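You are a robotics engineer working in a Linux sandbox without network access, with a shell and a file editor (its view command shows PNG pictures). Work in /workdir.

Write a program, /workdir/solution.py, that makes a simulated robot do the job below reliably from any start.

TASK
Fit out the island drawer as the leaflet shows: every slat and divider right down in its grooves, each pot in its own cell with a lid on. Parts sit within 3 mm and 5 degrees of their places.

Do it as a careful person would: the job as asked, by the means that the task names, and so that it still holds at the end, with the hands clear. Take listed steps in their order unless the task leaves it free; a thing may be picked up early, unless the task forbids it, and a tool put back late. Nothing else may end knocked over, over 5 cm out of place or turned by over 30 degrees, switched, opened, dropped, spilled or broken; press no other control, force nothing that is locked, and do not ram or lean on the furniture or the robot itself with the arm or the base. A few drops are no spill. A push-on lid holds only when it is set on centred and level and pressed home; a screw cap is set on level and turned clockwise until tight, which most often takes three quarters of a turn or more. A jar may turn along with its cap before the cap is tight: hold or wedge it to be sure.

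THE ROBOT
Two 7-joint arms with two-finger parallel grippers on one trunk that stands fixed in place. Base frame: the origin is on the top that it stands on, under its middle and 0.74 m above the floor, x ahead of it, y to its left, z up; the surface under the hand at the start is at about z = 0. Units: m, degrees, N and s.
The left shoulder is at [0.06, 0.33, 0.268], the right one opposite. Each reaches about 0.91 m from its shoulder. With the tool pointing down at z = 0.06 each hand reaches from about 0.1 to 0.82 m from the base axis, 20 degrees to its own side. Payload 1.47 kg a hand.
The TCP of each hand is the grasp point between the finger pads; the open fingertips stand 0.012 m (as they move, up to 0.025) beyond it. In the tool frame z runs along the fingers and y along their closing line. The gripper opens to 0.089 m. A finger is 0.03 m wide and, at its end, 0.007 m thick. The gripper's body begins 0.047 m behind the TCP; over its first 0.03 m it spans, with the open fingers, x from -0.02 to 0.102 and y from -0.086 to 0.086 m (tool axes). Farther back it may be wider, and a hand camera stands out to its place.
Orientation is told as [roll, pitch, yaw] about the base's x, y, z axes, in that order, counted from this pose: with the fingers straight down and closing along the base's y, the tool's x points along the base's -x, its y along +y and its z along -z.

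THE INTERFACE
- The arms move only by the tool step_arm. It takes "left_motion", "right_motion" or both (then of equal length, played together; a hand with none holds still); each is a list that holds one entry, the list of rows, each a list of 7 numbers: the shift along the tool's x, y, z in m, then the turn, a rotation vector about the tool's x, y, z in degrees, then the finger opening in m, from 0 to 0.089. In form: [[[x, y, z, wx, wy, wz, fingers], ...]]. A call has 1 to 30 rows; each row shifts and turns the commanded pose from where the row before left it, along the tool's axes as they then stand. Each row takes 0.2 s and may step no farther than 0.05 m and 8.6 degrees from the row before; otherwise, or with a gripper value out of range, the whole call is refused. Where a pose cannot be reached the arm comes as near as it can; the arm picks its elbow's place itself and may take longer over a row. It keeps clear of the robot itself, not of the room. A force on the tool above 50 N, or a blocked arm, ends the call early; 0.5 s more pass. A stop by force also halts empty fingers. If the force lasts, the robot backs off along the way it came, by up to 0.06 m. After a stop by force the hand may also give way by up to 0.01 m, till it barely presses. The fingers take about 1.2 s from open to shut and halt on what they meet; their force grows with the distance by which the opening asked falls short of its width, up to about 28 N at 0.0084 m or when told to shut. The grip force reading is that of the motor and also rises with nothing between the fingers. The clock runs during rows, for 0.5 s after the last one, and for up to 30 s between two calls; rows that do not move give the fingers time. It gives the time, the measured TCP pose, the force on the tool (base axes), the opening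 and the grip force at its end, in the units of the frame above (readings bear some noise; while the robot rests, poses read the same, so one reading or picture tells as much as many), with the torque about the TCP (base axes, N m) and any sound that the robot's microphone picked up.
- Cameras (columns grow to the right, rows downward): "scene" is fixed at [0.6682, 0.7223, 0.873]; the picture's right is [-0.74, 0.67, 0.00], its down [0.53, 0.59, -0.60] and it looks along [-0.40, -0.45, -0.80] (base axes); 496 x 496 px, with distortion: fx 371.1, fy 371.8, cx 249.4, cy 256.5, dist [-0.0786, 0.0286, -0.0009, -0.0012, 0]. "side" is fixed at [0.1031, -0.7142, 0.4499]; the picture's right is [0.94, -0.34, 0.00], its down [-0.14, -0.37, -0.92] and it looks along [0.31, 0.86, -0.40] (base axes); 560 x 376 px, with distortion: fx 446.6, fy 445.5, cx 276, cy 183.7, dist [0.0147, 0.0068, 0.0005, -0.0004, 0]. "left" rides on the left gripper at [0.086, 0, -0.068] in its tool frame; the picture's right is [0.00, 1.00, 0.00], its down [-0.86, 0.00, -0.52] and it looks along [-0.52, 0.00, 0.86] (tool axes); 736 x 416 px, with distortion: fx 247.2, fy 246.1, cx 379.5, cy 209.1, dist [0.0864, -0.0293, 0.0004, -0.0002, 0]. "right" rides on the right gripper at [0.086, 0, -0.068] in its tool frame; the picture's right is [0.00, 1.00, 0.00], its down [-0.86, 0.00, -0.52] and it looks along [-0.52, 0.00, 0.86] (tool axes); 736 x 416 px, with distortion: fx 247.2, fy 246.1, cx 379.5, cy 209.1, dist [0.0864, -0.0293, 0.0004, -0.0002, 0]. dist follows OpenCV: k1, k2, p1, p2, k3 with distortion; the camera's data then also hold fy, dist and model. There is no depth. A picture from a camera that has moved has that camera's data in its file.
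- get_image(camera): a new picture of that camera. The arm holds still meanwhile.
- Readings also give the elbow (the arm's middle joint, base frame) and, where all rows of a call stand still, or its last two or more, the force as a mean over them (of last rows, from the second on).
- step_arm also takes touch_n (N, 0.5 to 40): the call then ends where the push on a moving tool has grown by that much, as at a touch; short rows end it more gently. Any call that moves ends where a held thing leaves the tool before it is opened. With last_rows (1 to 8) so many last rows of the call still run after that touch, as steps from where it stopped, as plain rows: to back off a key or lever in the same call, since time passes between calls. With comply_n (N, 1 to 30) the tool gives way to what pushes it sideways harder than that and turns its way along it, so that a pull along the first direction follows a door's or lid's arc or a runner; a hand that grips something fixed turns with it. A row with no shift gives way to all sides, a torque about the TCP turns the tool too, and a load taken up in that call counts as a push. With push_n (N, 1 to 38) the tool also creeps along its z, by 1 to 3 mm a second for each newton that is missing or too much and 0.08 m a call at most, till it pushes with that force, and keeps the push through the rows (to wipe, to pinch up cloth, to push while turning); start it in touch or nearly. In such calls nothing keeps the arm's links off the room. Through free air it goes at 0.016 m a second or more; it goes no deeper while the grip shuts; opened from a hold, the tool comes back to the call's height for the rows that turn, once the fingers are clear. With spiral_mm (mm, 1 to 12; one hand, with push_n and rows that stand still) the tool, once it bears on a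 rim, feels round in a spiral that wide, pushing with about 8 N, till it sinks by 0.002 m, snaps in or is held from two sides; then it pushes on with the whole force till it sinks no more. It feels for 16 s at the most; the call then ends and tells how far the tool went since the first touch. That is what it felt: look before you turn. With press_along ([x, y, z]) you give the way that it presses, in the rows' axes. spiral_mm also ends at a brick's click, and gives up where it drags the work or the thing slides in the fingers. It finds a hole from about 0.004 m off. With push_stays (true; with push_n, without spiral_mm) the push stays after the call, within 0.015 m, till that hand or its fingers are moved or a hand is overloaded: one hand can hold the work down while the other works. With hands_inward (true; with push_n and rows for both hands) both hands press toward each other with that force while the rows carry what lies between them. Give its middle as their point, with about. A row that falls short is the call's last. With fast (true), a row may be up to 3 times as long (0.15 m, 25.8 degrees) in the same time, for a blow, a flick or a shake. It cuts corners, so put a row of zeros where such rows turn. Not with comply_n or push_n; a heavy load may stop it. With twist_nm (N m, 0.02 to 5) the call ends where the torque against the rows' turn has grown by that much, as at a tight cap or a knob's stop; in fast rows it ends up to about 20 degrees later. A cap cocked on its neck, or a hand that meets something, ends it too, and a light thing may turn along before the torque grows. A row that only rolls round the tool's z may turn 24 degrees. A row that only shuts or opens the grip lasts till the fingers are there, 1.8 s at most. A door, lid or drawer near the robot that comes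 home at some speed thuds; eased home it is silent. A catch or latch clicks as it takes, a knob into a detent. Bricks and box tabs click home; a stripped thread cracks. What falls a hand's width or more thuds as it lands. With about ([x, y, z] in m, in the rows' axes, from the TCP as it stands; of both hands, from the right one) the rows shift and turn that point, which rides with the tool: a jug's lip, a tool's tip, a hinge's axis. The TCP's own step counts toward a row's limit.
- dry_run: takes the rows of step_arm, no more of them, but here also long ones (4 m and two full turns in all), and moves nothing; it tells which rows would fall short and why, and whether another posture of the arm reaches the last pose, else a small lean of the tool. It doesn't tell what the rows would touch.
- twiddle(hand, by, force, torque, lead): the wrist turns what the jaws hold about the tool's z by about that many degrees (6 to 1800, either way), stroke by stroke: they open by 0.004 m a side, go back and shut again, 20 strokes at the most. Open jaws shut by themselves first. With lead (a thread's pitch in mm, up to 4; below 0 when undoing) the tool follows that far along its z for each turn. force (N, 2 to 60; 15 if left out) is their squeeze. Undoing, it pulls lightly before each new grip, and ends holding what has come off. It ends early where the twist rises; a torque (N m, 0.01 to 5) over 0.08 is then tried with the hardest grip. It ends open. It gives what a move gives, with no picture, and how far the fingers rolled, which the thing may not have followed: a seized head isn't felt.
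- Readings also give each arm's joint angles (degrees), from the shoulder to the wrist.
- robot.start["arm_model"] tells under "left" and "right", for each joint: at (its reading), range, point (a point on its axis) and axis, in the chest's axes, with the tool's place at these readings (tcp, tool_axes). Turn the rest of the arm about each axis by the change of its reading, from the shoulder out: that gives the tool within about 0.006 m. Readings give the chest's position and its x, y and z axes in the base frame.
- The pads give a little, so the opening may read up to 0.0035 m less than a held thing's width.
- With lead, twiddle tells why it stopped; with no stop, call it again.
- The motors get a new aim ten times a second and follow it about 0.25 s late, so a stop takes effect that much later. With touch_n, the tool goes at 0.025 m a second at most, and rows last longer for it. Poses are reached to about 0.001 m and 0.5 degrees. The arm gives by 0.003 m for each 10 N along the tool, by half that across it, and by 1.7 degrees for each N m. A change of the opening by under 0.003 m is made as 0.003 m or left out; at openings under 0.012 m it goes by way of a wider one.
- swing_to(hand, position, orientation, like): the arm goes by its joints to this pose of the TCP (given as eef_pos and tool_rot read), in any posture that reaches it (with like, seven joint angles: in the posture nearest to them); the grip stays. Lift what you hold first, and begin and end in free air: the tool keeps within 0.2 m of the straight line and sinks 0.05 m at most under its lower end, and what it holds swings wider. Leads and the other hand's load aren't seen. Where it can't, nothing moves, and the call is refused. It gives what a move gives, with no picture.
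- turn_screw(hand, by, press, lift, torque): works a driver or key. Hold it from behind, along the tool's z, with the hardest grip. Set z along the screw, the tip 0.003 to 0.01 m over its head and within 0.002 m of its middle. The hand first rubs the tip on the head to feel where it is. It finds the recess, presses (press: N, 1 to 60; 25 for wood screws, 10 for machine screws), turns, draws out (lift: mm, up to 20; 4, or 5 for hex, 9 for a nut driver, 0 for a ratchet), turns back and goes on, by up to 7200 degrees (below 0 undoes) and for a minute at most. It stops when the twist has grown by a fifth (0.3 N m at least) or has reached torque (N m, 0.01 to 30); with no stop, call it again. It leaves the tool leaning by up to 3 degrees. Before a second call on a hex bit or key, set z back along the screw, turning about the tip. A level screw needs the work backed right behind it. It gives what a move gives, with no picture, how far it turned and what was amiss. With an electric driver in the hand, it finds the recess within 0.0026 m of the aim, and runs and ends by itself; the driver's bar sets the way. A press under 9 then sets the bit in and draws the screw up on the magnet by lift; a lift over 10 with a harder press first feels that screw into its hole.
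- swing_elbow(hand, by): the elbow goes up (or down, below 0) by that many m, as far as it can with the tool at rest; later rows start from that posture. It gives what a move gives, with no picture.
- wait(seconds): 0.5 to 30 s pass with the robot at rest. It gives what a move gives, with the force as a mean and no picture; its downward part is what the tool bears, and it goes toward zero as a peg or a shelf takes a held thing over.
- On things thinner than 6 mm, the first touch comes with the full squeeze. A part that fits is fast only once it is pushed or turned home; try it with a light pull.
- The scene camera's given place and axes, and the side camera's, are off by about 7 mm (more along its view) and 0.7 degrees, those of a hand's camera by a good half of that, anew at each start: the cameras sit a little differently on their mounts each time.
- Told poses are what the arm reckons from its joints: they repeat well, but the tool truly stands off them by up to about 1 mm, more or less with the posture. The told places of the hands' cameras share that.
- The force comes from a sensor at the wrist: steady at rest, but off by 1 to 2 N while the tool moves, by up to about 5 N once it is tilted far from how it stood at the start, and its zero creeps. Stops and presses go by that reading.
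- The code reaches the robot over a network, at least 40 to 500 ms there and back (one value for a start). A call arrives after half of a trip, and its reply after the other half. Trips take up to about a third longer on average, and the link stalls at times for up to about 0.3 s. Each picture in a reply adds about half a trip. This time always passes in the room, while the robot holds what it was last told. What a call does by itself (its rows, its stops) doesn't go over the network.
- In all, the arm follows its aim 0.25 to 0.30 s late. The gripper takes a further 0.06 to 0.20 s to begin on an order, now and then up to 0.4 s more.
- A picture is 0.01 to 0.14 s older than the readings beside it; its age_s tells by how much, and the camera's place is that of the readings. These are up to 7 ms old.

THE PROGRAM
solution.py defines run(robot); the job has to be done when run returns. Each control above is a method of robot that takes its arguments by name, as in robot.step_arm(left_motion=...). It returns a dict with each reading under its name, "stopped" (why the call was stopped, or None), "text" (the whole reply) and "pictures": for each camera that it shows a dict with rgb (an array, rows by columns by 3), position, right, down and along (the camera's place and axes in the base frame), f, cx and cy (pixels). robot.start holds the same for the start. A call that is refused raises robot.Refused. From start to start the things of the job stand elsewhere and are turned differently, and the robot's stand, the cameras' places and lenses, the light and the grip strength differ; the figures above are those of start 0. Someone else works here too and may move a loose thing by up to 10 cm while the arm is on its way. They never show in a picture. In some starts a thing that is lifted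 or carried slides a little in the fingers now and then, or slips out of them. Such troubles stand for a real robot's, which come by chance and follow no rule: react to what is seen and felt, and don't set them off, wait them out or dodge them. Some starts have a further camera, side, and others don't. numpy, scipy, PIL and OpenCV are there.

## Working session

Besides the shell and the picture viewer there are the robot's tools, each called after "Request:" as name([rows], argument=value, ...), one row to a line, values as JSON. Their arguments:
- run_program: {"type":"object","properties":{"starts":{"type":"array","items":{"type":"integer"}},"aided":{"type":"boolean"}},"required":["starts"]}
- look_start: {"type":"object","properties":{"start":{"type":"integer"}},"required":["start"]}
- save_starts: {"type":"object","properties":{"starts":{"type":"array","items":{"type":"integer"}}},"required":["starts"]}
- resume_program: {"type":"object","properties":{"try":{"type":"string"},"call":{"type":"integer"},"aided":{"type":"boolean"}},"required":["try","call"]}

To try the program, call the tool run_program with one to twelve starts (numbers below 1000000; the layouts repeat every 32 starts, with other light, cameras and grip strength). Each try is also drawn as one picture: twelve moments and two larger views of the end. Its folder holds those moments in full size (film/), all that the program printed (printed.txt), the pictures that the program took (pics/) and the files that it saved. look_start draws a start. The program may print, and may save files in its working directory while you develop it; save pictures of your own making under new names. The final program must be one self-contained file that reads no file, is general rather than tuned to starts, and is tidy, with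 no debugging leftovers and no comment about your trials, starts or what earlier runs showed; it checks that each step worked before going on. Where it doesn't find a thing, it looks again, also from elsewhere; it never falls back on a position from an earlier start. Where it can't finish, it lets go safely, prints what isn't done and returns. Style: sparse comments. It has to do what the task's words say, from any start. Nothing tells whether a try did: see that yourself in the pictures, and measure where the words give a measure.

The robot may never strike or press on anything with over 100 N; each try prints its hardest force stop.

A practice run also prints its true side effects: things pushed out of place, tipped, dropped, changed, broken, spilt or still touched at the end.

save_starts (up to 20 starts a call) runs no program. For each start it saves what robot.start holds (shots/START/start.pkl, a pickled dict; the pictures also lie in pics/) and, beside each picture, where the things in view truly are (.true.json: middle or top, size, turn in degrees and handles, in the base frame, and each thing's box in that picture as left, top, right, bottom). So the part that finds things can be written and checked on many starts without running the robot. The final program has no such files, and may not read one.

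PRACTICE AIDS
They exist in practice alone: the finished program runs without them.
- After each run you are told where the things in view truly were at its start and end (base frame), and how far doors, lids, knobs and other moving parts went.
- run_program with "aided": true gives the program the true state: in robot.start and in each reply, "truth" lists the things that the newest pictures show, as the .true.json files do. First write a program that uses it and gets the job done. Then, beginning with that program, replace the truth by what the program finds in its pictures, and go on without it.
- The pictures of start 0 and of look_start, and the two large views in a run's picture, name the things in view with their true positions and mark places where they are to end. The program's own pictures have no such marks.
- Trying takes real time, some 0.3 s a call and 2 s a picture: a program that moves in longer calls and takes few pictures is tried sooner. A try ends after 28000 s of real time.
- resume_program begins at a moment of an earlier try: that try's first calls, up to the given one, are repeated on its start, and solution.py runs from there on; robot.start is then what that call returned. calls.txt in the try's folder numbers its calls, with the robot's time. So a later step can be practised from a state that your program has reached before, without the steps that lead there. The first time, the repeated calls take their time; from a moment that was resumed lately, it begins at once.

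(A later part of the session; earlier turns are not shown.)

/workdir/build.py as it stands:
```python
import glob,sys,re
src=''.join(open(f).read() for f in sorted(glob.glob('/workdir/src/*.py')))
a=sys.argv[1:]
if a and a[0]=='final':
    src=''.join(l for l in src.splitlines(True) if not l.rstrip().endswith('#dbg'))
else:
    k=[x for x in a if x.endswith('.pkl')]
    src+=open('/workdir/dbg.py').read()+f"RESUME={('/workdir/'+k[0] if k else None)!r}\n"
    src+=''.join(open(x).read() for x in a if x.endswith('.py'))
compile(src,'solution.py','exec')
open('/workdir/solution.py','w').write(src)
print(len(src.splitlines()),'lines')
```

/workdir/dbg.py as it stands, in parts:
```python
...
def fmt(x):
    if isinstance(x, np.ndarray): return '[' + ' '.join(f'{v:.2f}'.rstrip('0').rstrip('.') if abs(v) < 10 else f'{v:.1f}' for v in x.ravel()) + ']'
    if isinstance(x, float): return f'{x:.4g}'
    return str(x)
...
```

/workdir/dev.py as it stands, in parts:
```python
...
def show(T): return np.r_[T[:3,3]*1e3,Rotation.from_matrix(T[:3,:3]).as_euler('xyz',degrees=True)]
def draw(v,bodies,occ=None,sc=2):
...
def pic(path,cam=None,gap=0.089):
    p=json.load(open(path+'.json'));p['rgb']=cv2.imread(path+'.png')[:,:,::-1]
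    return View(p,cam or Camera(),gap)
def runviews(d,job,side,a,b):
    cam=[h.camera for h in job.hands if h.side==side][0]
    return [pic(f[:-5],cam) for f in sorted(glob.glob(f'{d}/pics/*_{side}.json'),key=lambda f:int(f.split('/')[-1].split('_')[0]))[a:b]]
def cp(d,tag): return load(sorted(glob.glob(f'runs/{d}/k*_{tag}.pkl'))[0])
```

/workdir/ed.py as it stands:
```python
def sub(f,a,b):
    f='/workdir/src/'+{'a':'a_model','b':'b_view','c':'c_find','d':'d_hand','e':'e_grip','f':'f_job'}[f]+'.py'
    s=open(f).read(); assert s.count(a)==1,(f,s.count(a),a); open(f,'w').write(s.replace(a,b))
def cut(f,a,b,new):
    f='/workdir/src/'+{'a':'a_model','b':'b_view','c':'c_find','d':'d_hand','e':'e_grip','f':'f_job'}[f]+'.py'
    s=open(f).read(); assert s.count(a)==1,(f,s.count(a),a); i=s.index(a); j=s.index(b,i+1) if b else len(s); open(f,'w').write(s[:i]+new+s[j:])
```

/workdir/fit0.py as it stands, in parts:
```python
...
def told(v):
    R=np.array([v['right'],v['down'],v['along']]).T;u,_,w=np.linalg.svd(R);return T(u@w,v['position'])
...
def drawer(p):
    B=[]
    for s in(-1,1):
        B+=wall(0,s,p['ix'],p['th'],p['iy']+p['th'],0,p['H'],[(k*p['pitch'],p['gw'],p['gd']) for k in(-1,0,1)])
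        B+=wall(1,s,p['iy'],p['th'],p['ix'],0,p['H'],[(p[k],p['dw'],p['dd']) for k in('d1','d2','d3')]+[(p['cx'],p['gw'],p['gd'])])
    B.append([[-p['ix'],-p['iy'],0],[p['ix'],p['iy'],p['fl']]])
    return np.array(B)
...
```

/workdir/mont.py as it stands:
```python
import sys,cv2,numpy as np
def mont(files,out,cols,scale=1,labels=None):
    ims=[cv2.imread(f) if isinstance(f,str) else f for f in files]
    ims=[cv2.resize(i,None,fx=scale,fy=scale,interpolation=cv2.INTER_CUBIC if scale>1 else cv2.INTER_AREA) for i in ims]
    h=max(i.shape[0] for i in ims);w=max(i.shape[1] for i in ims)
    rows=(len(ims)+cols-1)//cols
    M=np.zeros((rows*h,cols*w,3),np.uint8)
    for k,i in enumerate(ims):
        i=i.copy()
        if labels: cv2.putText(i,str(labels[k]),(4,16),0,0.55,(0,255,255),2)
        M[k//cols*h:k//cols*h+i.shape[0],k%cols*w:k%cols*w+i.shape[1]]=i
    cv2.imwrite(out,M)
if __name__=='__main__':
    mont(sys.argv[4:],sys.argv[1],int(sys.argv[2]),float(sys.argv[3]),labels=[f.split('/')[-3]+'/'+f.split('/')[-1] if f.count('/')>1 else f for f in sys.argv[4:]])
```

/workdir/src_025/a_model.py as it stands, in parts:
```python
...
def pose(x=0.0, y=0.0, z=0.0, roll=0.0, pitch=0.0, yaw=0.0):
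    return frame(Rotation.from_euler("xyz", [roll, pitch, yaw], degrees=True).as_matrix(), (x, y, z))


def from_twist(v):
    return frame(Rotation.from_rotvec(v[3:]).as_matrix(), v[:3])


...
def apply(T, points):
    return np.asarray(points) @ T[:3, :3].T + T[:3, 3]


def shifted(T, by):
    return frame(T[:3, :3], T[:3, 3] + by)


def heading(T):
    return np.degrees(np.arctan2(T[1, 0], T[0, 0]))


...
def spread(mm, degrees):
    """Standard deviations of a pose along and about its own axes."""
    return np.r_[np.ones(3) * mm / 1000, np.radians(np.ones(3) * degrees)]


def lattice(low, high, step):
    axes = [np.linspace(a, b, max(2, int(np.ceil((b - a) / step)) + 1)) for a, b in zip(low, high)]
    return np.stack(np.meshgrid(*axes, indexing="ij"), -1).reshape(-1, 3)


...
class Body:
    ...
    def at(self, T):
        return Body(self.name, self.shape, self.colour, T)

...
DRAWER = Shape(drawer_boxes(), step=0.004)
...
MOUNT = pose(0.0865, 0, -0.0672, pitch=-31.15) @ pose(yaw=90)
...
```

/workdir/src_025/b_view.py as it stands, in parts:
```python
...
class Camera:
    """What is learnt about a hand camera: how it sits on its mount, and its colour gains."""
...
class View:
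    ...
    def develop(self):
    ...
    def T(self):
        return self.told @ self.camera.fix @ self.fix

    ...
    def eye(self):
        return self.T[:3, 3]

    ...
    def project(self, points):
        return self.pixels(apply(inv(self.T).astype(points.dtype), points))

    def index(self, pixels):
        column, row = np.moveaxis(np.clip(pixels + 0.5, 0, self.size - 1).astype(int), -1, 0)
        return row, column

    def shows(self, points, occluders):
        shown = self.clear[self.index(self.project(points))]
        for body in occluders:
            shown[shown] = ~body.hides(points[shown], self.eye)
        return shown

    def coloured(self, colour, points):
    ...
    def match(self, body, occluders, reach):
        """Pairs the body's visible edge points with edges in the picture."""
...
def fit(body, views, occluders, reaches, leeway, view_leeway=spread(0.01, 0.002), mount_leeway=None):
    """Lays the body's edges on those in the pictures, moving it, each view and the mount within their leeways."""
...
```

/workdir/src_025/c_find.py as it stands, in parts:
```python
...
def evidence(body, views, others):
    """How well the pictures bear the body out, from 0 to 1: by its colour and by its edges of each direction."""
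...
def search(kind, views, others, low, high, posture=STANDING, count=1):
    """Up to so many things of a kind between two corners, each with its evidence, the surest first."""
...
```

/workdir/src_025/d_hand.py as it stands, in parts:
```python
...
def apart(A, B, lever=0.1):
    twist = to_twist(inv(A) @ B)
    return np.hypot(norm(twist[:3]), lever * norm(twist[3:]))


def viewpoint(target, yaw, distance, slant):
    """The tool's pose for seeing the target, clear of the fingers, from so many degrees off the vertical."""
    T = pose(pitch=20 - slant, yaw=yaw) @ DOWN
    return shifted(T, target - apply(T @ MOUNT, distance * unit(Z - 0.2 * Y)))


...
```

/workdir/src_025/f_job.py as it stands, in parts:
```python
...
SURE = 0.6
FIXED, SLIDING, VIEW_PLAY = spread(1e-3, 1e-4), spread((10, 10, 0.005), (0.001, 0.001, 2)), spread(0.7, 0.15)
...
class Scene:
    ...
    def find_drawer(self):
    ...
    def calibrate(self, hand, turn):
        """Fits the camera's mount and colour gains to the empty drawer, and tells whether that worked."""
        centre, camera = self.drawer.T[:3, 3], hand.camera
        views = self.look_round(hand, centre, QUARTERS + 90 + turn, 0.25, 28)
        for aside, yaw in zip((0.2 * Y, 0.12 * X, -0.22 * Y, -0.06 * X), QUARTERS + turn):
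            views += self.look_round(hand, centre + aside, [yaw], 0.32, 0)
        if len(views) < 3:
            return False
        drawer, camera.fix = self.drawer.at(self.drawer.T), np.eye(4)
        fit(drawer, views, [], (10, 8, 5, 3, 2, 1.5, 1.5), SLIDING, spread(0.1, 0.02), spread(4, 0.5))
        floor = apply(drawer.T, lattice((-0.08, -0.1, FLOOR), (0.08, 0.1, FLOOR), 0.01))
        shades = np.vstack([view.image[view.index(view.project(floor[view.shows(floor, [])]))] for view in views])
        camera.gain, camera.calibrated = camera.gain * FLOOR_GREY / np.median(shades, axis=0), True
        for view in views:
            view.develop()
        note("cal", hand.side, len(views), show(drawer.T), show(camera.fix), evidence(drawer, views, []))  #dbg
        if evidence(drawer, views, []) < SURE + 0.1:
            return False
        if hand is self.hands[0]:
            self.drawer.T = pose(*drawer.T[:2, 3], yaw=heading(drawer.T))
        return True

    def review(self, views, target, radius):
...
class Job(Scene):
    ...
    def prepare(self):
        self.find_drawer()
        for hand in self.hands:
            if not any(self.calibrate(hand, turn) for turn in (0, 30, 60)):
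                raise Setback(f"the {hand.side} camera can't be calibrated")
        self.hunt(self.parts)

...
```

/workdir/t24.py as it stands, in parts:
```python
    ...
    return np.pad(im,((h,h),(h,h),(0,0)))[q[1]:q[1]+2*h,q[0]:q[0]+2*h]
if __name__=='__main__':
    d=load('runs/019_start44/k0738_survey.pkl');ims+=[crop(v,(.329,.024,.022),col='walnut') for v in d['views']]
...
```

View /workdir/tmp/m122.png

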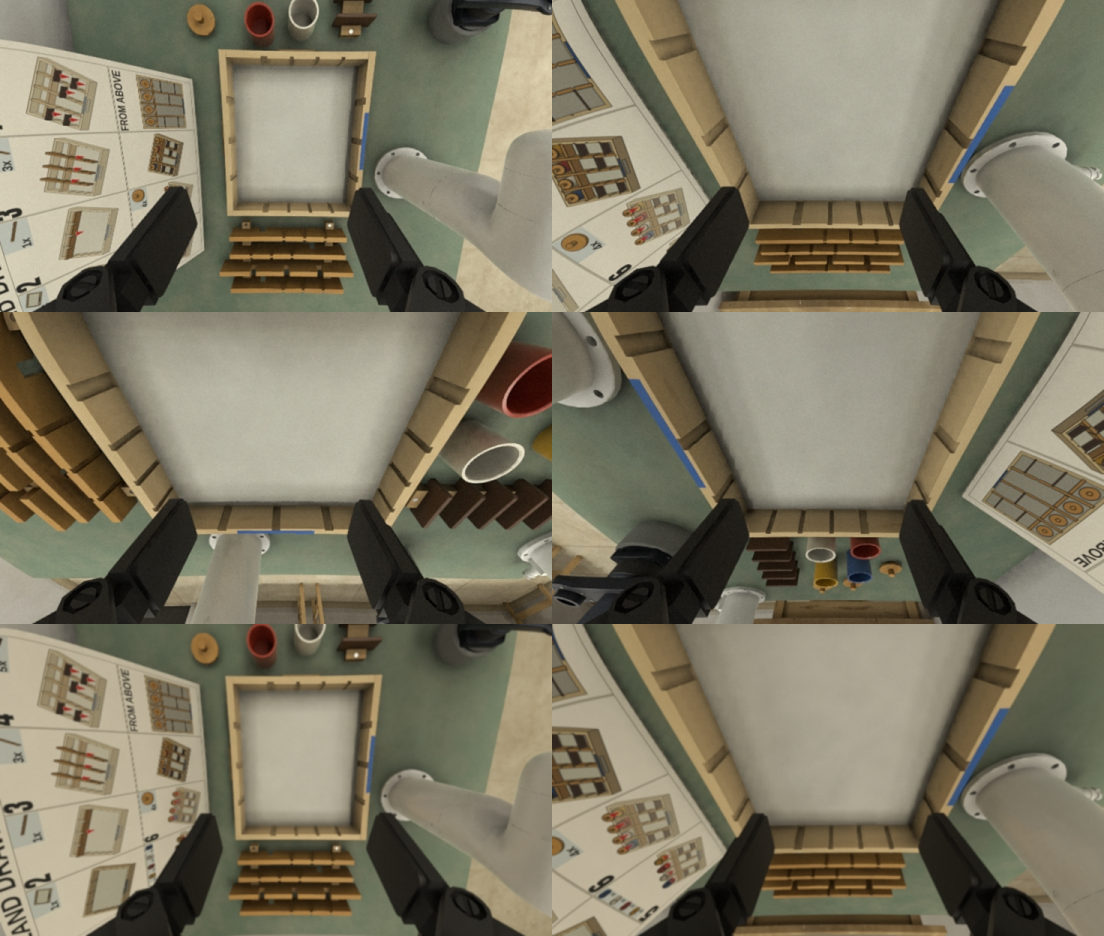

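```bash
cd /workdir && cat src/c_find.py
```

```text
# ---------------------------------------------------------------- finding things

RANDOM = np.random.default_rng(0)
CELL = 0.004
FLIPS = (np.eye(4), pose(yaw=180), pose(roll=180), pose(pitch=180))

# How a thing may rest: its roll (None for any attitude), its leeway in a fit, how high it gets, the evidence it needs.
Posture = namedtuple("Posture", "roll leeway top needed")
STANDING = Posture(0, spread((20, 20, 5), (0.5, 0.5, 10)), 0.1, 0.75)
LYING = Posture(90, spread((20, 1, 20), (0.5, 10, 0.5)), 0.02, 0.75)
LEANING = Posture(None, spread(20, 15), 0.13, 0.65)


def evidence(body, views, others):
    """How well the pictures bear the body out, from 0 to 1: by its colour and by its edges of each direction."""
    found, sought = np.zeros(3), np.zeros(3)
    inner = apply(body.T, body.shape.filling[::max(1, len(body.shape.filling) // 300) | 1])
    for view in views:
        _, tangents, _, offsets, contrast = view.match(body, others, 2)
        kind = (np.abs(tangents[:, 2 if body.shape.round else 0]) > 0.99).astype(int)
        shown = inner[view.shows(inner, others)]
        found += np.r_[np.bincount(kind, (np.abs(offsets) < 1.1) & (contrast > 0.3), 2),
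                       view.coloured(body.colour, shown).sum()]
        sought += np.r_[np.bincount(kind, minlength=2), len(shown)]
    edges = found[:2].sum() / (sought[:2].sum() + 5)
    share = (found + 10 * edges) / (sought + 10)
    return (edges if body.shape.round else np.sqrt(share[0] * share[1])) * min(1, share[2] / 0.8)


def colour_hull(colour, views, others, low, high):
    """The cells of space that have the colour in most of the views that show them."""
    counts = np.ceil(np.subtract(high, low) / CELL).astype(int)
    cells = (low + CELL * np.indices(counts).reshape(3, -1).T).astype(np.float32)
    hits = np.array([view.coloured(colour, cells) for view in views])
    likely = hits.sum(0) >= min(2, len(views))
    shown = np.array([view.shows(cells[likely], others) for view in views])
    return cells[likely][(hits[:, likely] & shown).sum(0) > 0.6 * (shown.sum(0) + 0.5)]


def attitudes(shape, posture):
    """Orientations to try, so close together that the shape's rim moves by a cell or two."""
    step = np.degrees(CELL / shape.radius)
    if posture is not LEANING:
        angles = [(posture.roll, 0, yaw) for yaw in np.arange(0, 180, 180 if shape.round else step)]
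    elif shape.round:
        angles = [(0, pitch, yaw) for pitch in range(0, 181, 15)
                  for yaw in np.linspace(0, 360, 1 + int(24 * np.sin(np.radians(pitch))), endpoint=False)]
    else:
        steepest = int(np.degrees(np.arcsin(min(1, 0.045 / shape.radius))) / (3 * step))
        angles = list(itertools.product(range(0, 180, 18), 3 * step * np.arange(-steepest, steepest + 1),
                                        np.arange(0, 180, 2 * step)))
    return Rotation.from_euler("xyz", angles, degrees=True).as_matrix()


def fitting_poses(shape, cells, posture, count=3000):
    """Poses in which the shape lies mostly within the cells."""
    low = cells.min(0) - 2 * shape.radius - CELL
    index = np.round((cells - low) / CELL).astype(int)
    filled = np.zeros(index.max(0) + int(2 * shape.radius / CELL) + 3, np.uint8)
    filled[tuple(index.T)] = 1
    probes = [shape.filling[norm(shape.filling, axis=1).argmin()]]
    for _ in range(40):
        probes.append(shape.filling[norm(shape.filling[:, None] - probes, axis=2).min(1).argmax()])
    probes = np.array([shape.filling[norm(shape.filling - p, axis=1) < 0.012].mean(0) for p in probes])
    turns = attitudes(shape, posture)
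    hurdles = ((8, 3), (40, 22)) if shape.round and posture is STANDING else ((2, 1), (8, 6), (40, 30))
    flat, rows = index @ filled.strides, []
    for k, turn in enumerate(turns):
        offsets = np.round((probes[1:] - probes[0]) @ turn.T / CELL).astype(int) @ filled.strides
        alive = RANDOM.integers(len(flat), size=min(2 * len(flat), 8_000_000 // len(turns)))
        for tested, needed in hurdles:
            inside = filled.ravel()[flat[alive] + offsets[:tested, None]].sum(0)
            alive, inside = alive[inside >= needed], inside[inside >= needed]
        rows.append(np.c_[inside, alive, np.full(len(alive), k)])
    inside, cell, turn = np.vstack(rows).astype(int).T
    best = np.argsort(-inside - 4 * RANDOM.random(len(inside)))[:count]
    return turns[turn[best]], cells[cell[best]] - turns[turn[best]] @ probes[0]


def edge_scores(shape, turns, places, views, blur):
    chosen = RANDOM.choice(len(shape.points), 90, replace=False)
    turns, places = turns.astype(np.float32), places.astype(np.float32)
    points, tangents, a, b = (np.float32(v[chosen]) @ turns.transpose(0, 2, 1)
                              for v in (shape.points, shape.tangents, *shape.normals))
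    points += places[:, None]
    found = sought = 0
    for view in views:
        pixels, sight = view.project(points), np.float32(view.eye) - points
        run = view.project(points + tangents / 1000) - pixels
        direction = np.round(np.arctan2(run[..., 1], run[..., 0]) * DIRECTIONS / np.pi).astype(int) % DIRECTIONS
        row, column = view.index(pixels)
        facing = (np.einsum("ijk,ijk->ij", a, sight) > 0) | (np.einsum("ijk,ijk->ij", b, sight) > 0)
        shown = facing & view.clear[row, column]
        found = found + (shown * view.edge_map(blur)[direction, row, column]).sum(1) / 255
        sought = sought + shown.sum(1)
    return found / (sought + 30)


def likeliest_poses(shape, cells, views, posture, count):
    """Separate poses within the cells, each improved by trial on the pictures' edges."""
    turns, places = fitting_poses(shape, cells, posture)
    scores = edge_scores(shape, turns, places, views, 2.5) if len(turns) else np.zeros(1)
    for _ in range(count):
        if scores.max() <= 0:
            return
        near = np.flatnonzero((norm(places - places[scores.argmax()], axis=1) < 0.02) & (scores > 0))
        R, p, merit = turns[near], places[near], scores[near]
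        scores[near] = 0
        for size, blur in ((0.003, 2.5), (0.002, 2.5), (0.0012, 1.2)):
            parents = np.resize(np.argsort(-merit)[:10], 150)
            nudge = RANDOM.normal(size=(150, 3)) * size / np.maximum(norm(shape.high * (1 - np.eye(3)), axis=1), 0.02)
            R = R[parents] @ Rotation.from_rotvec(nudge * (1 if posture is LEANING else R[0, 2])).as_matrix()
            p = p[parents] + RANDOM.normal(size=(150, 3)) * size
            merit = edge_scores(shape, R, p, views, blur)
        T = frame(R[merit.argmax()], p[merit.argmax()])
        scores[shape.distance(apply(inv(T), places)) < 2 * CELL] /= 2
        yield T


def best_way_round(body, views, others):
    """Settles which end and edge of a nearly symmetric thing is which, and where a slat lies along its line."""
    slides = np.zeros(1) if body.shape is DRAWER else np.arange(-0.05, 0.05, 0.001)
    options = []
    for flip in FLIPS[:2 if body.shape is DRAWER else 4]:
        turned, merit = body.at(body.T @ flip), np.zeros(len(slides))
        across = np.abs(body.shape.tangents[:, 0]) < 0.5
        points, tangents = apply(turned.T, body.shape.points[across]), body.shape.tangents[across] @ turned.T[:3, :3].T
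        for view in views:
            shown = ~turned.hides(points, view.eye)
            run = view.project(points + tangents / 1000)[shown] - view.project(points)[shown]
            direction = np.round(np.arctan2(run[:, 1], run[:, 0]) * DIRECTIONS / np.pi).astype(int) % DIRECTIONS
            row, column = view.index(view.project(points[shown] + slides[:, None, None] * turned.T[:3, 0]))
            merit += view.edge_map(1.2)[direction, row, column].sum(1)
        turned.T = turned.T @ pose(x=slides[merit.argmax()])
        fit(turned, views, others, (2, 1.5), spread(2, 0.5))
        options.append(turned)
    body.T = max(options, key=lambda option: evidence(option, views, others)).T


def mouth_mistaken(pot, views, others):
    """Tells whether a pot's mouth is at its other end. It shows by an inner edge if it is up, else by being dark."""
    if abs(pot.T[2, 2]) > 0.6:
        upended = pot.at(pot.T @ FLIPS[2])
        return pot.T[2, 2] < 0 and evidence(upended, views, others) > evidence(pot, views, others) - 0.08
    shades, wall = [], apply(pot.T, POT.filling)
    for end in (1, -1):
        points, ratios = apply(pot.T, 0.008 * circle(8) + end * 0.0272 * Z), [0.5]
        for view in views:
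            shown = view.shows(points, [pot, *others]) & (end * unit(view.eye - points) @ pot.T[:3, 2] > 0.15)
            face, flank = (view.image[view.index(view.project(p))].sum(1) for p in (points[shown], wall))
            ratios += list(face / np.median(flank))
        shades.append(np.median(ratios))
    return shades[0] > shades[1]


def overlap(body, other):
    depths = -other.distance(apply(body.T, body.shape.filling))
    if other.shape is body.shape:
        return (depths > 0.001).mean() > 0.05
    return (depths > 0.0028).mean() > (0.55 if other.shape is POT else 0.05)


def search(kind, views, others, low, high, posture=STANDING, count=1):
    """Up to so many things of a kind between two corners, each with its evidence, the surest first."""
    cells = colour_hull(kind.colour, views, others, low, high)
    found = []
    for T in likeliest_poses(kind.shape, cells, views, posture, 2 * count + 5) if len(cells) > 20 else ():
        body = kind.at(T)
        fit(body, views, others, (3, 2, 1.5), posture.leeway)
        if body.shape in (SLAT, CROSS, DRAWER):
            best_way_round(body, views, others)
        elif body.shape is POT and mouth_mistaken(body, views, others):
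            body.T = body.T @ FLIPS[2]
        found.append((evidence(body, views, others), body))
    kept = []
    for merit, body in sorted(found, key=itemgetter(0), reverse=True):
        if not any(overlap(body, other) for other in [*others, *(rival for _, rival in kept)]):
            kept.append((merit, body))
    return kept


def track(body, views, others, leeway, nudges=((0.003, 0, 0), (-0.003, 0, 0), (0, 0.003, 0), (0, -0.003, 0))):
    """Measures a body whose place is roughly known, and gives the evidence for it."""
    trials = []
    for nudge in ((0, 0, 0), *nudges):
        trial = body.at(shifted(body.T, nudge))
        fit(trial, views, others, (4, 2, 1.5), leeway)
        trials.append((evidence(trial, views, others), trial.T))
    merit, body.T = max(trials, key=lambda trial: trial[0] + 0.03 * (trial is trials[0]))
    return merit
```

```bash
cd /workdir && cat > t39.py <<'E'
import dev
from dev import *
def pics(d,side): return sorted(glob.glob(f'{d}/pics/*_{side}.json'),key=lambda f:int(f.split('/')[-1].split('_')[0]))[1:]
class H:
    def __init__(s,d,side): s.side=side; s.camera=Camera(); s.files=pics(d,side)
def parts_of(body,views):
    found,sought=np.zeros(3),np.zeros(3)
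    inner=apply(body.T,body.shape.filling[::max(1,len(body.shape.filling)//300)|1])
    for view in views:
        _,t,_,o,c=view.match(body,[],2); kind=(np.abs(t[:,0])>.99).astype(int); sh=inner[view.shows(inner,[])]
        found+=np.r_[np.bincount(kind,(np.abs(o)<1.1)&(c>.3),2),view.coloured(body.colour,sh).sum()]; sought+=np.r_[np.bincount(kind,minlength=2),len(sh)]
    px=np.vstack([v.image[v.index(v.project(inner[v.shows(inner,[])]))] for v in views]); L=np.log(px+8)
    return found/sought,np.median(L[:,::2]-L[:,1:2],0)
def scene(d):
    j=object.__new__(Scene); j.hands=[H(d,s) for s in('left','right')]; j.drawer=Body('drawer',DRAWER,'pale'); j.got=[]
    def lr(hand,target,yaws,distance,slant,count=4):
        out=[]
        for yaw in list(yaws)[:count]:
            v=pic(hand.files[0][:-5],hand.camera)
            if min(apart(v.told@inv(MOUNT),viewpoint(target,yaw+t,distance,slant+l)) for l in(0,-15,15) for t in(0,20,-20))<.03: out.append(v); hand.files.pop(0)
        j.got+=out
        return out
    j.look_round=lr
    return j
if __name__=='__main__':
    j=scene('runs/026_start122'); j.find_drawer(); print(show(j.drawer.T),j.hands[0].camera.gain,parts_of(j.drawer,j.got))
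    ev=dev.evidence; last=[]
    def spy(b,v,o): last[:]=b,v; return ev(b,v,o)
    dev.evidence=spy
    for turn in(0,30,60):
        print(j.calibrate(j.hands[0],turn),j.hands[0].camera.gain,parts_of(*last))
        if not turn: cv2.imwrite('tmp/m122.png',np.vstack([np.hstack([draw(v,last[:1],sc=1) for v in last[1][k:k+2]]) for k in(0,4)]))
E
python3 t39.py
```

```text
[328.19 245.12   0.     0.     0.    -0.59] [1.03 1.05 1.18] (array([0.77, 0.66, 0.94]), array([ 0.11, -0.19], dtype=float32))
cal left 8 [323.7 246.6 -0 -0 0 -0.15] [1.37 3.1 3.52 0.21 0.43 -0.42] 0.5583
False [1.   1.02 1.13] (array([0.5 , 0.62, 0.84]), array([ 0.11, -0.21], dtype=float32))
cal left 8 [324.8 248.4 0 0 0 0.47] [2.84 2.59 2.24 -0.1 0.3 -1.2] 0.4814
False [1.01 1.02 1.13] (array([0.47, 0.49, 0.87]), array([ 0.11, -0.21], dtype=float32))
cal left 8 [322.8 250.5 0 0 0 0.28] [2.82 4.48 3.36 0.25 0.51 -0.83] 0.5745
False [0.99 1.   1.11] (array([0.53, 0.62, 0.91]), array([ 0.11, -0.21], dtype=float32))
```

```bash
cd /workdir && nproc && sed -n 22,74p src/a_model.py | grep -A4 "def lattice\|def spread\|def circle\|def shifted" && cat > t40.py <<'E'
import re
from t39 import *
F={}
for f in glob.glob('runs/*/log.txt'):
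    for l in open(f):
        if ' cal ' in l:
            b=re.findall(r'\[(.*?)\]',l)
            if len(b)>=2 and len(b[1].split())==6: F[f.split('start')[1],l.split()[2]]=[float(x) for x in b[1].split()]
F=np.array(list(F.values())); print(len(F),F.mean(0),F.std(0),abs(F).max(0))
j=scene('runs/026_start122'); j.find_drawer(); j.calibrate(j.hands[0],0); V=j.got[1:]; cam=j.hands[0].camera
for n in lattice((-.008,-.008,0),(.008,.008,0),.008):
    d,cam.fix=j.drawer.at(shifted(j.drawer.T,n)),np.eye(4); t=time.process_time()
    fit(d,V,[],(10,8,5,3,2,1.5,1.5),SLIDING,spread(.1,.02),spread(4,.5)); print(n*1e3,show(d.T)[[0,1,5]],show(cam.fix),round(evidence(d,V,[]),2),round(time.process_time()-t,1))
E
python3 t40.py; grep -h " cal " runs/02[35]_*/log.txt | awk '{print $NF}' | sort | tr '\n' ' '
```

```text
2
def shifted(T, by):
    return frame(T[:3, :3], T[:3, 3] + by)


def heading(T):
--
def spread(mm, degrees):
    """Standard deviations of a pose along and about its own axes."""
    return np.r_[np.ones(3) * mm / 1000, np.radians(np.ones(3) * degrees)]


def lattice(low, high, step):
    axes = [np.linspace(a, b, max(2, int(np.ceil((b - a) / step)) + 1)) for a, b in zip(low, high)]
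    return np.stack(np.meshgrid(*axes, indexing="ij"), -1).reshape(-1, 3)


def circle(count):
    a = np.arange(count) * 2 * np.pi / count
    return np.c_[np.cos(a), np.sin(a), np.zeros(count)]

126 [-0.4   0.54 -0.44  0.04 -0.    0.02] [2.14 2.55 4.12 0.24 0.26 0.27] [ 6.33  6.6  13.2   0.7   0.67  0.62]
cal left 8 [323.7 246.6 -0 -0 0 -0.15] [1.37 3.1 3.52 0.21 0.43 -0.42] 0.5583
[-8. -8.  0.] [321.45 245.53   0.12] [ 5.09  1.35  2.71  0.09  0.18 -0.75] 0.48 1.1
[-8. -8.  0.] [321.87 245.81   0.05] [ 4.18  1.67  2.73  0.1   0.24 -0.7 ] 0.5 1.1
[-8.  0.  0.] [321.   248.99  -0.23] [ 4.07  4.23  4.36  0.04  0.41 -0.34] 0.57 1.1
[-8.  0.  0.] [322.07 248.    -0.16] [ 2.99  3.75  4.13  0.13  0.44 -0.39] 0.58 1.1
[-8.  8.  0.] [319.27 250.14   0.  ] [ 5.78  5.33  5.11  0.05  0.48 -0.54] 0.93 1.1
[-8.  8.  0.] [319.27 250.14   0.  ] [ 5.78  5.33  5.11  0.05  0.48 -0.54] 0.93 1.1
[ 0. -8.  0.] [325.19 245.62  -0.19] [-0.13  1.5   3.3   0.13  0.41 -0.41] 0.52 1.1
[ 0. -8.  0.] [325.18 245.68  -0.21] [-0.09  1.54  3.31  0.13  0.41 -0.39] 0.52 1.1
[0. 0. 0.] [323.77 246.61  -0.23] [ 1.33  2.98  3.59  0.19  0.42 -0.36] 0.56 1.2
[0. 0. 0.] [323.8  246.57  -0.24] [ 1.27  2.98  3.58  0.19  0.42 -0.35] 0.56 1.2
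[0. 8. 0.] [321.17 250.45  -0.46] [ 4.87  4.33  4.36  0.02  0.34 -0.08] 0.72 1.2
[0. 8. 0.] [321.24 250.49  -0.48] [ 4.8   4.26  4.32  0.02  0.34 -0.06] 0.71 1.2
[ 8. -8.  0.] [338.44 244.32  -0.73] [-1.76  1.85  2.    0.34  0.4   0.36] 0.29 1.3
[ 8. -8.  0.] [338.33 244.23  -0.84] [-2.29  1.52  1.72  0.3   0.46  0.43] 0.29 1.4
[8. 0. 0.] [337.82 244.83  -1.06] [-2.6  -0.27  2.08  0.06  0.45  0.6 ] 0.27 1.4
[8. 0. 0.] [337.9  244.68  -1.02] [-2.59  0.29  1.96  0.14  0.47  0.6 ] 0.28 1.4
[8. 8. 0.] [333.96 251.57  -1.65] [ 8.67 -4.08  0.67 -0.91 -0.83  1.34] 0.35 1.4
[8. 8. 0.] [334.05 251.63  -1.76] [ 8.38 -3.49  0.98 -0.81 -0.8   1.42] 0.35 1.3
0.9272 0.9308 0.9308 0.9326 0.9336 0.934 0.9343 0.9345 0.9358 0.9358 0.9362 0.9372 0.9373 0.9382 0.9384 0.941 0.942 0.9421 0.9422 0.9428 0.9443 0.9445 0.9446 0.9472 0.9491 0.9508 0.9513 0.9537 
```

```bash
cd /workdir && cat > t41.py <<'E'
from t39 import *
dev.note=lambda *a:None
rng=np.random.default_rng(int(sys.argv[1]))
def one(V,d0,cam,reaches,fix=np.eye(4),n=np.zeros(3)):
    d,cam.fix=d0.at(shifted(d0.T,n)),fix
    fit(d,V,[],reaches,SLIDING,spread(.1,.02),spread(4,.5)); return evidence(d,V,[]),d,cam.fix
def climb(V,d0,cam,reaches):
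    best=one(V,d0,cam,reaches)
    for k in range(15):
        if best[0]>.88: break
        best=max(best,one(V,best[1],cam,reaches,best[2]@pose(*rng.normal(0,.003,3)),rng.normal(0,.004,3)*(1,1,0)),key=itemgetter(0))
    return round(best[0],2),k
for s in sys.argv[2:]:
    j=scene(f'runs/026_start{s}'); j.find_drawer(); j.calibrate(j.hands[0],0); V=j.got; cam=j.hands[0].camera
    m,d,true=one(V[1:],j.drawer.at(pose(.32 if j.drawer.T[0,3]<.35 else .37,.25)),cam,(10,8,5,3,2,1.5,1.5)*2); T=[v.told@true for v in V]
    for rep in range(7):
        e=rng.normal(size=6); e*=4/norm(e); e=from_twist(e*spread((2.4,2.4,4.2),.26)) if rep else true
        cam.fix,cam.calibrated=np.eye(4),False
        for v,t in zip(V,T): v.told,v.fix=t@inv(e),np.eye(4); v.develop()
        f=search(j.drawer,V[:1],[],(.05,-.15,.04),(.7,.55,.06))[0]; d0=j.drawer.at(pose(*f[1].T[:2,3],yaw=heading(f[1].T)))
        r=[one(V[1:],d0,cam,R)[0] for R in((10,8,5,3,2,1.5,1.5),(16,14,12,10,8,5,3,2,1.5,1.5),(24,20,16,14,12,10,8,5,3,2,1.5,1.5))]
        print(s,fmt(show(e).round(1)),round(f[0],2),fmt(show(inv(d.T)@d0.T)[[0,1,5]].round(1)),fmt(np.array(r)),climb(V[1:],d0,cam,(16,14,12,10,8,5,3,2,1.5,1.5)) if r[1]<.88 else '',flush=True)
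E
export OMP_NUM_THREADS=1 OPENBLAS_NUM_THREADS=1; python3 t41.py 1 122 118 > tmp/a.txt 2>&1 & python3 t41.py 2 120 115 > tmp/b.txt 2>&1; wait; cat tmp/a.txt tmp/b.txt
```

```text
122 [5.8 5.3 5.1 0 0.5 -0.5] 0.91 [8.9 -5 -0.6] [0.56 0.93 0.93] 
122 [-4.8 5.2 5.7 0.3 0 0.5] 0.91 [-4.3 -3.8 0.5] [0.93 0.93 0.93] 
122 [-6.3 -1.4 -7.3 0.6 0 -0.3] 0.91 [-6.6 7.8 -0.3] [0.56 0.93 0.93] 
122 [-4 -1.3 0.1 -0.2 0.7 0.6] 0.91 [1.8 0.5 0.4] [0.93 0.93 0.93] 
122 [-7.8 -5.4 -0.9 -0.1 0.1 0.1] 0.91 [-7.5 4.9 0.1] [0.55 0.93 0.93] 
122 [6.2 -3.2 -1.9 0.6 0.2 0.2] 0.91 [7.6 9.2 0.2] [0.55 0.93 0.93] 
122 [-2.2 -7.1 1.3 0.1 -0.6 -0.3] 0.91 [-7.1 7.6 -0.2] [0.56 0.93 0.93] 
118 [-0.3 4.5 -6.3 -0.1 0.1 -0] 0.93 [0.2 -3.3 -0] [0.94 0.94 0.94] 
118 [3.5 5.2 3.3 -0.5 0.5 -0.3] 0.93 [6.7 -9.7 -0.4] [0.57 0.94 0.94] 
118 [4 -4.9 7.3 -0 -0.6 -0.2] 0.93 [-1 3.6 0] [0.93 0.93 0.93] 
118 [0.3 1.6 -10.4 -0.7 0.1 -0.3] 0.93 [1 -5.3 -0.3] [0.94 0.93 0.93] 
118 [1 3.3 -12.4 0.1 0.6 -0.1] 0.93 [5.4 0.4 -0.2] [0.94 0.94 0.94] 
118 [-3.7 3.4 2 0.4 -0.2 -0.7] 0.93 [-5.7 -0.1 -0.6] [0.94 0.93 0.94] 
118 [-0.5 -1.9 5.9 0.1 -0.8 -0.6] 0.93 [-7 1.7 -0.4] [0.93 0.93 0.93] 
120 [-5.7 3.8 0.3 0.1 -0 0.3] 0.91 [-5.9 -3 0.3] [0.9 0.9 0.9] 
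120 [-2.1 5.1 3.2 -0.4 0.7 -0.2] 0.91 [2.9 -8.1 -0.4] [0.9 0.9 0.9] 
120 [-2.5 -6 6 -0.1 0.4 -0.5] 0.91 [0.5 4.8 -0.6] [0.9 0.9 0.9] 
120 [0.9 -6.3 10.4 0.1 0.3 0.3] 0.91 [2.9 5.5 0.3] [0.9 0.9 0.9] 
120 [-2.6 2 9.3 -0.5 -0.5 -0.4] 0.91 [-6.8 -6.7 -0.3] [0.9 0.9 0.9] 
120 [5.1 0.8 11.4 0.5 0.1 0.2] 0.91 [6.1 0.9 0.2] [0.44 0.9 0.9] 
120 [-0.7 3.5 -8.1 -0.2 0.1 0.8] 0.91 [0.7 -3.5 0.8] [0.9 0.9 0.9] 
115 [-3.3 0.8 -2.8 -0 0 -0.1] 0.93 [-4.3 -0.1 -0.1] [0.93 0.93 0.93] 
115 [-5.9 3.5 5.7 -0.5 0.1 0.4] 0.93 [-6.1 -8.4 0.4] [0.62 0.93 0.93] 
115 [0.3 3.5 14.7 0.1 -0.1 -0.3] 0.93 [-1.7 -5.1 -0.3] [0.93 0.93 0.93] 
115 [4.3 -1.3 -2.1 -0.1 0.5 -0.8] 0.93 [6.6 1.7 -0.9] [0.82 0.93 0.93] 
115 [-4.2 -6.7 5.8 0 0.5 -0] 0.93 [-1.7 6 -0.1] [0.93 0.93 0.93] 
115 [-2.8 1.8 -0.5 -0.5 -0.4 0.7] 0.94 [-6.2 -6.1 0.8] [0.93 0.93 0.93] 
115 [2.6 3.1 -3.6 -0.6 0.7 -0.1] 0.93 [7.3 -6.5 -0.2] [0.58 0.93 0.93] 
```

```bash
cd /workdir && diff -rq src src_025; cat > tmp/p3.py <<'E'
from ed import *
sub('f','''to the empty drawer, and tells whether that worked."""''','''to the empty drawer, and gives the evidence for the fit."""''')
sub('f','''        if len(views) < 3:
            return False
        drawer, camera.fix = self.drawer.at(self.drawer.T), np.eye(4)
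        fit(drawer, views, [], (10, 8, 5, 3, 2, 1.5, 1.5), SLIDING, spread(0.1, 0.02), spread(4, 0.5))
''','''        if len(views) < 3:
            return 0
        drawer = self.drawer.at(self.drawer.T)
        fit(drawer, views, [], (20, 16, 14, 12, 10, 8, 5, 3, 2, 1.5, 1.5), SLIDING, spread(0.1, 0.02), spread(4, 0.5))
''')
sub('f','''        if evidence(drawer, views, []) < SURE + 0.1:
            return False
        if hand is self.hands[0]:
            self.drawer.T = pose(*drawer.T[:2, 3], yaw=heading(drawer.T))
        return True
''','''        if hand is self.hands[0]:
            self.drawer.T = pose(*drawer.T[:2, 3], yaw=heading(drawer.T))
        return evidence(drawer, views, [])
''')
sub('f','''self.calibrate(hand, turn) for turn in (0, 30, 60)):''','''self.calibrate(hand, turn) > needed for turn, needed in ((0, 0.85), (30, 0.8), (60, 0.7))):''')
E
diff -rq src src_025 >/dev/null && PYTHONPATH=. python3 tmp/p3.py; diff -r src src_025 | grep -c '^[<>]'; python3 build.py && OMP_NUM_THREADS=1 python3 - <<'E'
from t39 import *
dev.note=lambda *a:None
out=[]
for d in sorted(glob.glob('runs/02[356]_*')):
    j=scene(d); j.find_drawer(); m=j.calibrate(j.hands[0],0); r=j.calibrate(j.hands[1],0) if j.hands[1].files else 0
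    out.append(f"{d[-3:]} {m:.2f} {r:.2f} {fmt(show(j.drawer.T)[:2])}")
print(' | '.join(out))
E
```

```text
14
1747 lines
100 0.94 0.94 [320.3 250.3] | 101 0.94 0.94 [319.5 250.0] | 102 0.93 0.95 [321.3 249.6] | 103 0.94 0.94 [320.2 249.7] | 104 0.94 0.95 [319.9 249.8] | 105 0.94 0.95 [319.4 249.4] | 106 0.95 0.94 [320.5 249.9] | 107 0.94 0.95 [319.9 250.0] | 108 0.93 0.94 [320.2 249.9] | 109 0.93 0.94 [369.8 250.2] | 110 0.94 0.93 [370.1 250.8] | 111 0.93 0.94 [320.1 250.1] | 112 0.93 0.93 [320.8 250.2] | 113 0.93 0.94 [320.8 249.4] | 114 0.92 0.95 [320.0 250.3] | 115 0.93 0.94 [319.9 249.9] | 116 0.93 0.94 [319.8 250.1] | 117 0.94 0.94 [320.3 250.2] | 118 0.94 0.92 [370.0 250.5] | 119 0.93 0.95 [319.6 250.1] | 120 0.90 0.94 [319.4 250.1] | 121 0.95 0.95 [370.0 250.0] | 122 0.94 0.00 [319.3 250.1] | 123 0.93 0.94 [319.7 250.5] | 124 0.93 0.95 [320.2 249.9] | 125 0.95 0.95 [369.3 250.3]
```

Request:
run_program(starts=[122,115,123,120], aided=true)

```text
start 122: the program ran to its end; ended at 1286 s after 701 calls; force stops 0; side effects: none; picture: runs/027_start122/film.png
truly, at the start (base frame, m): cross slat middle [0.332, 0.577, 0.025], turned 0.0 degrees; grooved slat middle [0.33, 0.485, 0.025], turned 0.0 degrees; grooved slat middle [0.33, 0.531, 0.025], turned -180.0 degrees; grooved slat middle [0.33, 0.623, 0.025], turned 0.0 degrees; walnut divider middle [0.21, 0.015, 0.024], turned 0.0 degrees; walnut divider middle [0.21, -0.027, 0.024], turned 0.0 degrees; walnut divider middle [0.21, -0.069, 0.024], turned 0.0 degrees; walnut divider middle [0.21, -0.111, 0.024], turned 0.0 degrees; walnut divider middle [0.21, -0.153, 0.024], turned 0.0 degrees; blue spice pot middle [0.39, -0.081, 0.027], turned -98.0 degrees; oak pot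 lid middle [0.303, -0.25, 0.013], turned 71.0 degrees; white spice pot middle [0.31, 0.015, 0.027], turned -87.0 degrees; oak pot lid middle [0.388, -0.229, 0.013], turned -101.0 degrees; red spice pot middle [0.391, 0.029, 0.027], turned -99.0 degrees; oak pot lid middle [0.512, 0.014, 0.013], turned -109.0 degrees; yellow spice pot middle [0.317, -0.108, 0.027], turned -90.0 degrees
truly, at the end (base frame, m): cross slat middle [0.383, 0.25, 0.031], turned -90.0 degrees; grooved slat middle [0.32, 0.25, 0.031], turned 0.0 degrees; grooved slat middle [0.321, 0.332, 0.031], turned 0.0 degrees; grooved slat middle [0.32, 0.168, 0.031], turned 0.0 degrees; walnut divider middle [0.281, 0.209, 0.03], turned -90.0 degrees; walnut divider middle [0.233, 0.127, 0.03], turned -90.0 degrees; walnut divider middle [0.33, 0.127, 0.03], turned 90.0 degrees; walnut divider middle [0.232, 0.374, 0.03], turned 90.0 degrees; walnut divider middle [0.331, 0.372, 0.03], turned 90.0 degrees; blue spice pot middle [0.422, 0.372, 0.037], turned -99.0 degrees; oak pot lid middle [0.422, 0.292, 0.07], turned 71.0 degrees; white spice pot middle [0.422, 0.291, 0.037], turned 1.0 degrees; oak pot lid middle [0.422, 0.209, 0.07], turned -101.0 degrees; red spice pot middle [0.422, 0.209, 0.037], turned -9.0 degrees; oak pot lid middle [0.422, 0.373, 0.07], turned -109.0 degrees; yellow spice pot middle [0.423, 0.128, 0.037], turned -89.0 degrees
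lid: it isn't where it was
The drawer is fitted out.

start 115: the program ran to its end; ended at 1194 s after 679 calls; force stops 0; side effects: none; picture: runs/027_start115/film.png
truly, at the start (base frame, m): cross slat middle [0.332, 0.577, 0.025], turned 0.0 degrees; grooved slat middle [0.33, 0.485, 0.025], turned 0.0 degrees; grooved slat middle [0.33, 0.531, 0.025], turned -180.0 degrees; grooved slat middle [0.33, 0.623, 0.025], turned 0.0 degrees; walnut divider middle [0.21, 0.015, 0.024], turned 0.0 degrees; walnut divider middle [0.21, -0.027, 0.024], turned 0.0 degrees; walnut divider middle [0.21, -0.069, 0.024], turned 0.0 degrees; walnut divider middle [0.21, -0.111, 0.024], turned 0.0 degrees; walnut divider middle [0.21, -0.153, 0.024], turned 0.0 degrees; blue spice pot middle [0.403, -0.07, 0.027], turned -97.0 degrees; oak pot lid middle [0.276, -0.273, 0.013], turned -96.0 degrees; white spice pot middle [0.317, 0.018, 0.027], turned -84.0 degrees; oak pot lid middle [0.387, -0.231, 0.013], turned -58.0 degrees; red spice pot middle [0.394, 0.023, 0.027], turned -86.0 degrees; oak pot lid middle [0.495, 0.028, 0.013], turned -104.0 degrees; yellow spice pot middle [0.302, -0.114, 0.027], turned -53.0 degrees
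truly, at the end (base frame, m): cross slat middle [0.383, 0.25, 0.031], turned -90.0 degrees; grooved slat middle [0.319, 0.25, 0.031], turned 0.0 degrees; grooved slat middle [0.32, 0.332, 0.031], turned 0.0 degrees; grooved slat middle [0.32, 0.168, 0.031], turned 0.0 degrees; walnut divider middle [0.231, 0.374, 0.03], turned 90.0 degrees; walnut divider middle [0.231, 0.128, 0.03], turned -90.0 degrees; walnut divider middle [0.33, 0.127, 0.03], turned 90.0 degrees; walnut divider middle [0.33, 0.372, 0.03], turned 90.0 degrees; walnut divider middle [0.281, 0.209, 0.03], turned -90.0 degrees; blue spice pot middle [0.422, 0.373, 0.037], turned -98.0 degrees; oak pot lid middle [0.422, 0.209, 0.07], turned -93.0 degrees; white spice pot middle [0.422, 0.292, 0.037], turned 91.0 degrees; oak pot lid middle [0.423, 0.128, 0.07], turned -58.0 degrees; red spice pot middle [0.422, 0.21, 0.037], turned 5.0 degrees; oak pot lid middle [0.423, 0.373, 0.07], turned -105.0 degrees; yellow spice pot middle [0.423, 0.127, 0.037], turned -54.0 degrees
The drawer is fitted out.

start 123: the program ran to its end; ended at 1498 s after 710 calls; force stops 0; side effects: none; picture: runs/027_start123/film.png
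truly, at the start (base frame, m): cross slat middle [0.329, 0.577, 0.025], turned 0.0 degrees; grooved slat middle [0.33, 0.485, 0.025], turned 0.0 degrees; grooved slat middle [0.33, 0.531, 0.025], turned -180.0 degrees; grooved slat middle [0.33, 0.623, 0.025], turned 0.0 degrees; walnut divider middle [0.21, 0.015, 0.024], turned 0.0 degrees; walnut divider middle [0.21, -0.027, 0.024], turned 0.0 degrees; walnut divider middle [0.21, -0.069, 0.024], turned 0.0 degrees; walnut divider middle [0.21, -0.111, 0.024], turned 0.0 degrees; walnut divider middle [0.21, -0.153, 0.024], turned 0.0 degrees; blue spice pot middle [0.38, -0.116, 0.027], turned -86.0 degrees; oak pot lid middle [0.318, -0.237, 0.013], turned 104.0 degrees; white spice pot middle [0.292, 0.019, 0.027], turned -86.0 degrees; oak pot lid middle [0.478, -0.197, 0.013], turned -9.0 degrees; red spice pot middle [0.378, 0.003, 0.027], turned -138.0 degrees; oak pot lid middle [0.54, 0.058, 0.013], turned -116.0 degrees; yellow spice pot middle [0.305, -0.08, 0.027], turned -90.0 degrees
truly, at the end (base frame, m): cross slat middle [0.383, 0.25, 0.031], turned -90.0 degrees; grooved slat middle [0.32, 0.25, 0.031], turned 0.0 degrees; grooved slat middle [0.32, 0.332, 0.031], turned 0.0 degrees; grooved slat middle [0.32, 0.168, 0.031], turned 0.0 degrees; walnut divider middle [0.33, 0.127, 0.03], turned -90.0 degrees; walnut divider middle [0.232, 0.374, 0.03], turned 90.0 degrees; walnut divider middle [0.232, 0.127, 0.03], turned 90.0 degrees; walnut divider middle [0.281, 0.21, 0.03], turned -90.0 degrees; walnut divider middle [0.33, 0.373, 0.03], turned 90.0 degrees; blue spice pot middle [0.422, 0.373, 0.037], turned -88.0 degrees; oak pot lid middle [0.422, 0.209, 0.07], turned 93.0 degrees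; white spice pot middle [0.422, 0.291, 0.037], turned -176.0 degrees; oak pot lid middle [0.421, 0.127, 0.07], turned -10.0 degrees; red spice pot middle [0.422, 0.209, 0.037], turned -137.0 degrees; oak pot lid middle [0.422, 0.373, 0.07], turned -119.0 degrees; yellow spice pot middle [0.422, 0.127, 0.037], turned -90.0 degrees
lid: it slipped out of the fingers
The drawer is fitted out.

start 120: the program ran to its end; ended at 1215 s after 678 calls; force stops 0; side effects: none; picture: runs/027_start120/film.png
truly, at the start (base frame, m): cross slat middle [0.332, 0.577, 0.025], turned 0.0 degrees; grooved slat middle [0.33, 0.485, 0.025], turned 0.0 degrees; grooved slat middle [0.33, 0.531, 0.025], turned -180.0 degrees; grooved slat middle [0.33, 0.623, 0.025], turned 0.0 degrees; walnut divider middle [0.21, 0.015, 0.024], turned 0.0 degrees; walnut divider middle [0.21, -0.027, 0.024], turned 0.0 degrees; walnut divider middle [0.21, -0.069, 0.024], turned 0.0 degrees; walnut divider middle [0.21, -0.111, 0.024], turned 0.0 degrees; walnut divider middle [0.21, -0.153, 0.024], turned 0.0 degrees; blue spice pot middle [0.412, -0.075, 0.027], turned -81.0 degrees; oak pot lid middle [0.345, -0.159, 0.013], turned -90.0 degrees; white spice pot middle [0.309, -0.003, 0.027], turned -97.0 degrees; oak pot lid middle [0.53, -0.184, 0.013], turned 170.0 degrees; red spice pot middle [0.397, 0.02, 0.027], turned -157.0 degrees; oak pot lid middle [0.518, 0.015, 0.013], turned 152.0 degrees; yellow spice pot middle [0.305, -0.086, 0.027], turned -88.0 degrees
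truly, at the end (base frame, m): cross slat middle [0.383, 0.25, 0.031], turned -90.0 degrees; grooved slat middle [0.32, 0.251, 0.031], turned 0.0 degrees; grooved slat middle [0.32, 0.332, 0.031], turned 0.0 degrees; grooved slat middle [0.32, 0.168, 0.031], turned 0.0 degrees; walnut divider middle [0.232, 0.374, 0.03], turned 90.0 degrees; walnut divider middle [0.232, 0.127, 0.03], turned -90.0 degrees; walnut divider middle [0.33, 0.128, 0.03], turned 90.0 degrees; walnut divider middle [0.281, 0.21, 0.03], turned -90.0 degrees; walnut divider middle [0.33, 0.374, 0.03], turned -90.0 degrees; blue spice pot middle [0.422, 0.373, 0.037], turned -81.0 degrees; oak pot lid middle [0.423, 0.291, 0.07], turned -90.0 degrees; white spice pot middle [0.423, 0.291, 0.037], turned -97.0 degrees; oak pot lid middle [0.422, 0.127, 0.07], turned 171.0 degrees; red spice pot middle [0.421, 0.209, 0.037], turned -157.0 degrees; oak pot lid middle [0.423, 0.372, 0.07], turned 152.0 degrees; yellow spice pot middle [0.422, 0.127, 0.037], turned -88.0 degrees
The drawer is fitted out.
```

```bash
cd /workdir && python3 sum.py 027
```

```text
start115 works 1: 170#2 slid -19.5 | 363#7 slid -2.9 | OK 1194 996 71
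start120 works 1: 294#5 inhand1 0.67 3.07,1.57 true[0.2 0.1 -1.4] | 330#6 inhand1 0.74 -1.84,0.03 true[0.4 1.6 0.2] | OK 1215 995 72
start122 works 1: 330#6 inhand1 0.69 3.95,0.03 true[0.6 0.8 0.3] | 588#14 it isn't where it was [475.9 -140.2 90.2 179. | OK 1286 1034 73
start123 works 2: 401#8 slid -9.3 | 624#15 it slipped out of the fingers [317.3 -236.5 103.7 180.0 0 29 | OK 1498 1189 76
slat 24 min 0.77 mean [ 0.47 -0.01 -0.07] std [0.45 0.19 0.46]
div 24 min 0.7 mean [-0.01  0.07  0.59] std [0.12 0.26 0.71]
pot 20 min 0.83 mean [0.05 0.23 0.13] std [0.4  0.45 0.27]
lid 20 min 0.75 mean [-0.11 -0.01  0.59] std [0.61 0.41 0.24]
```

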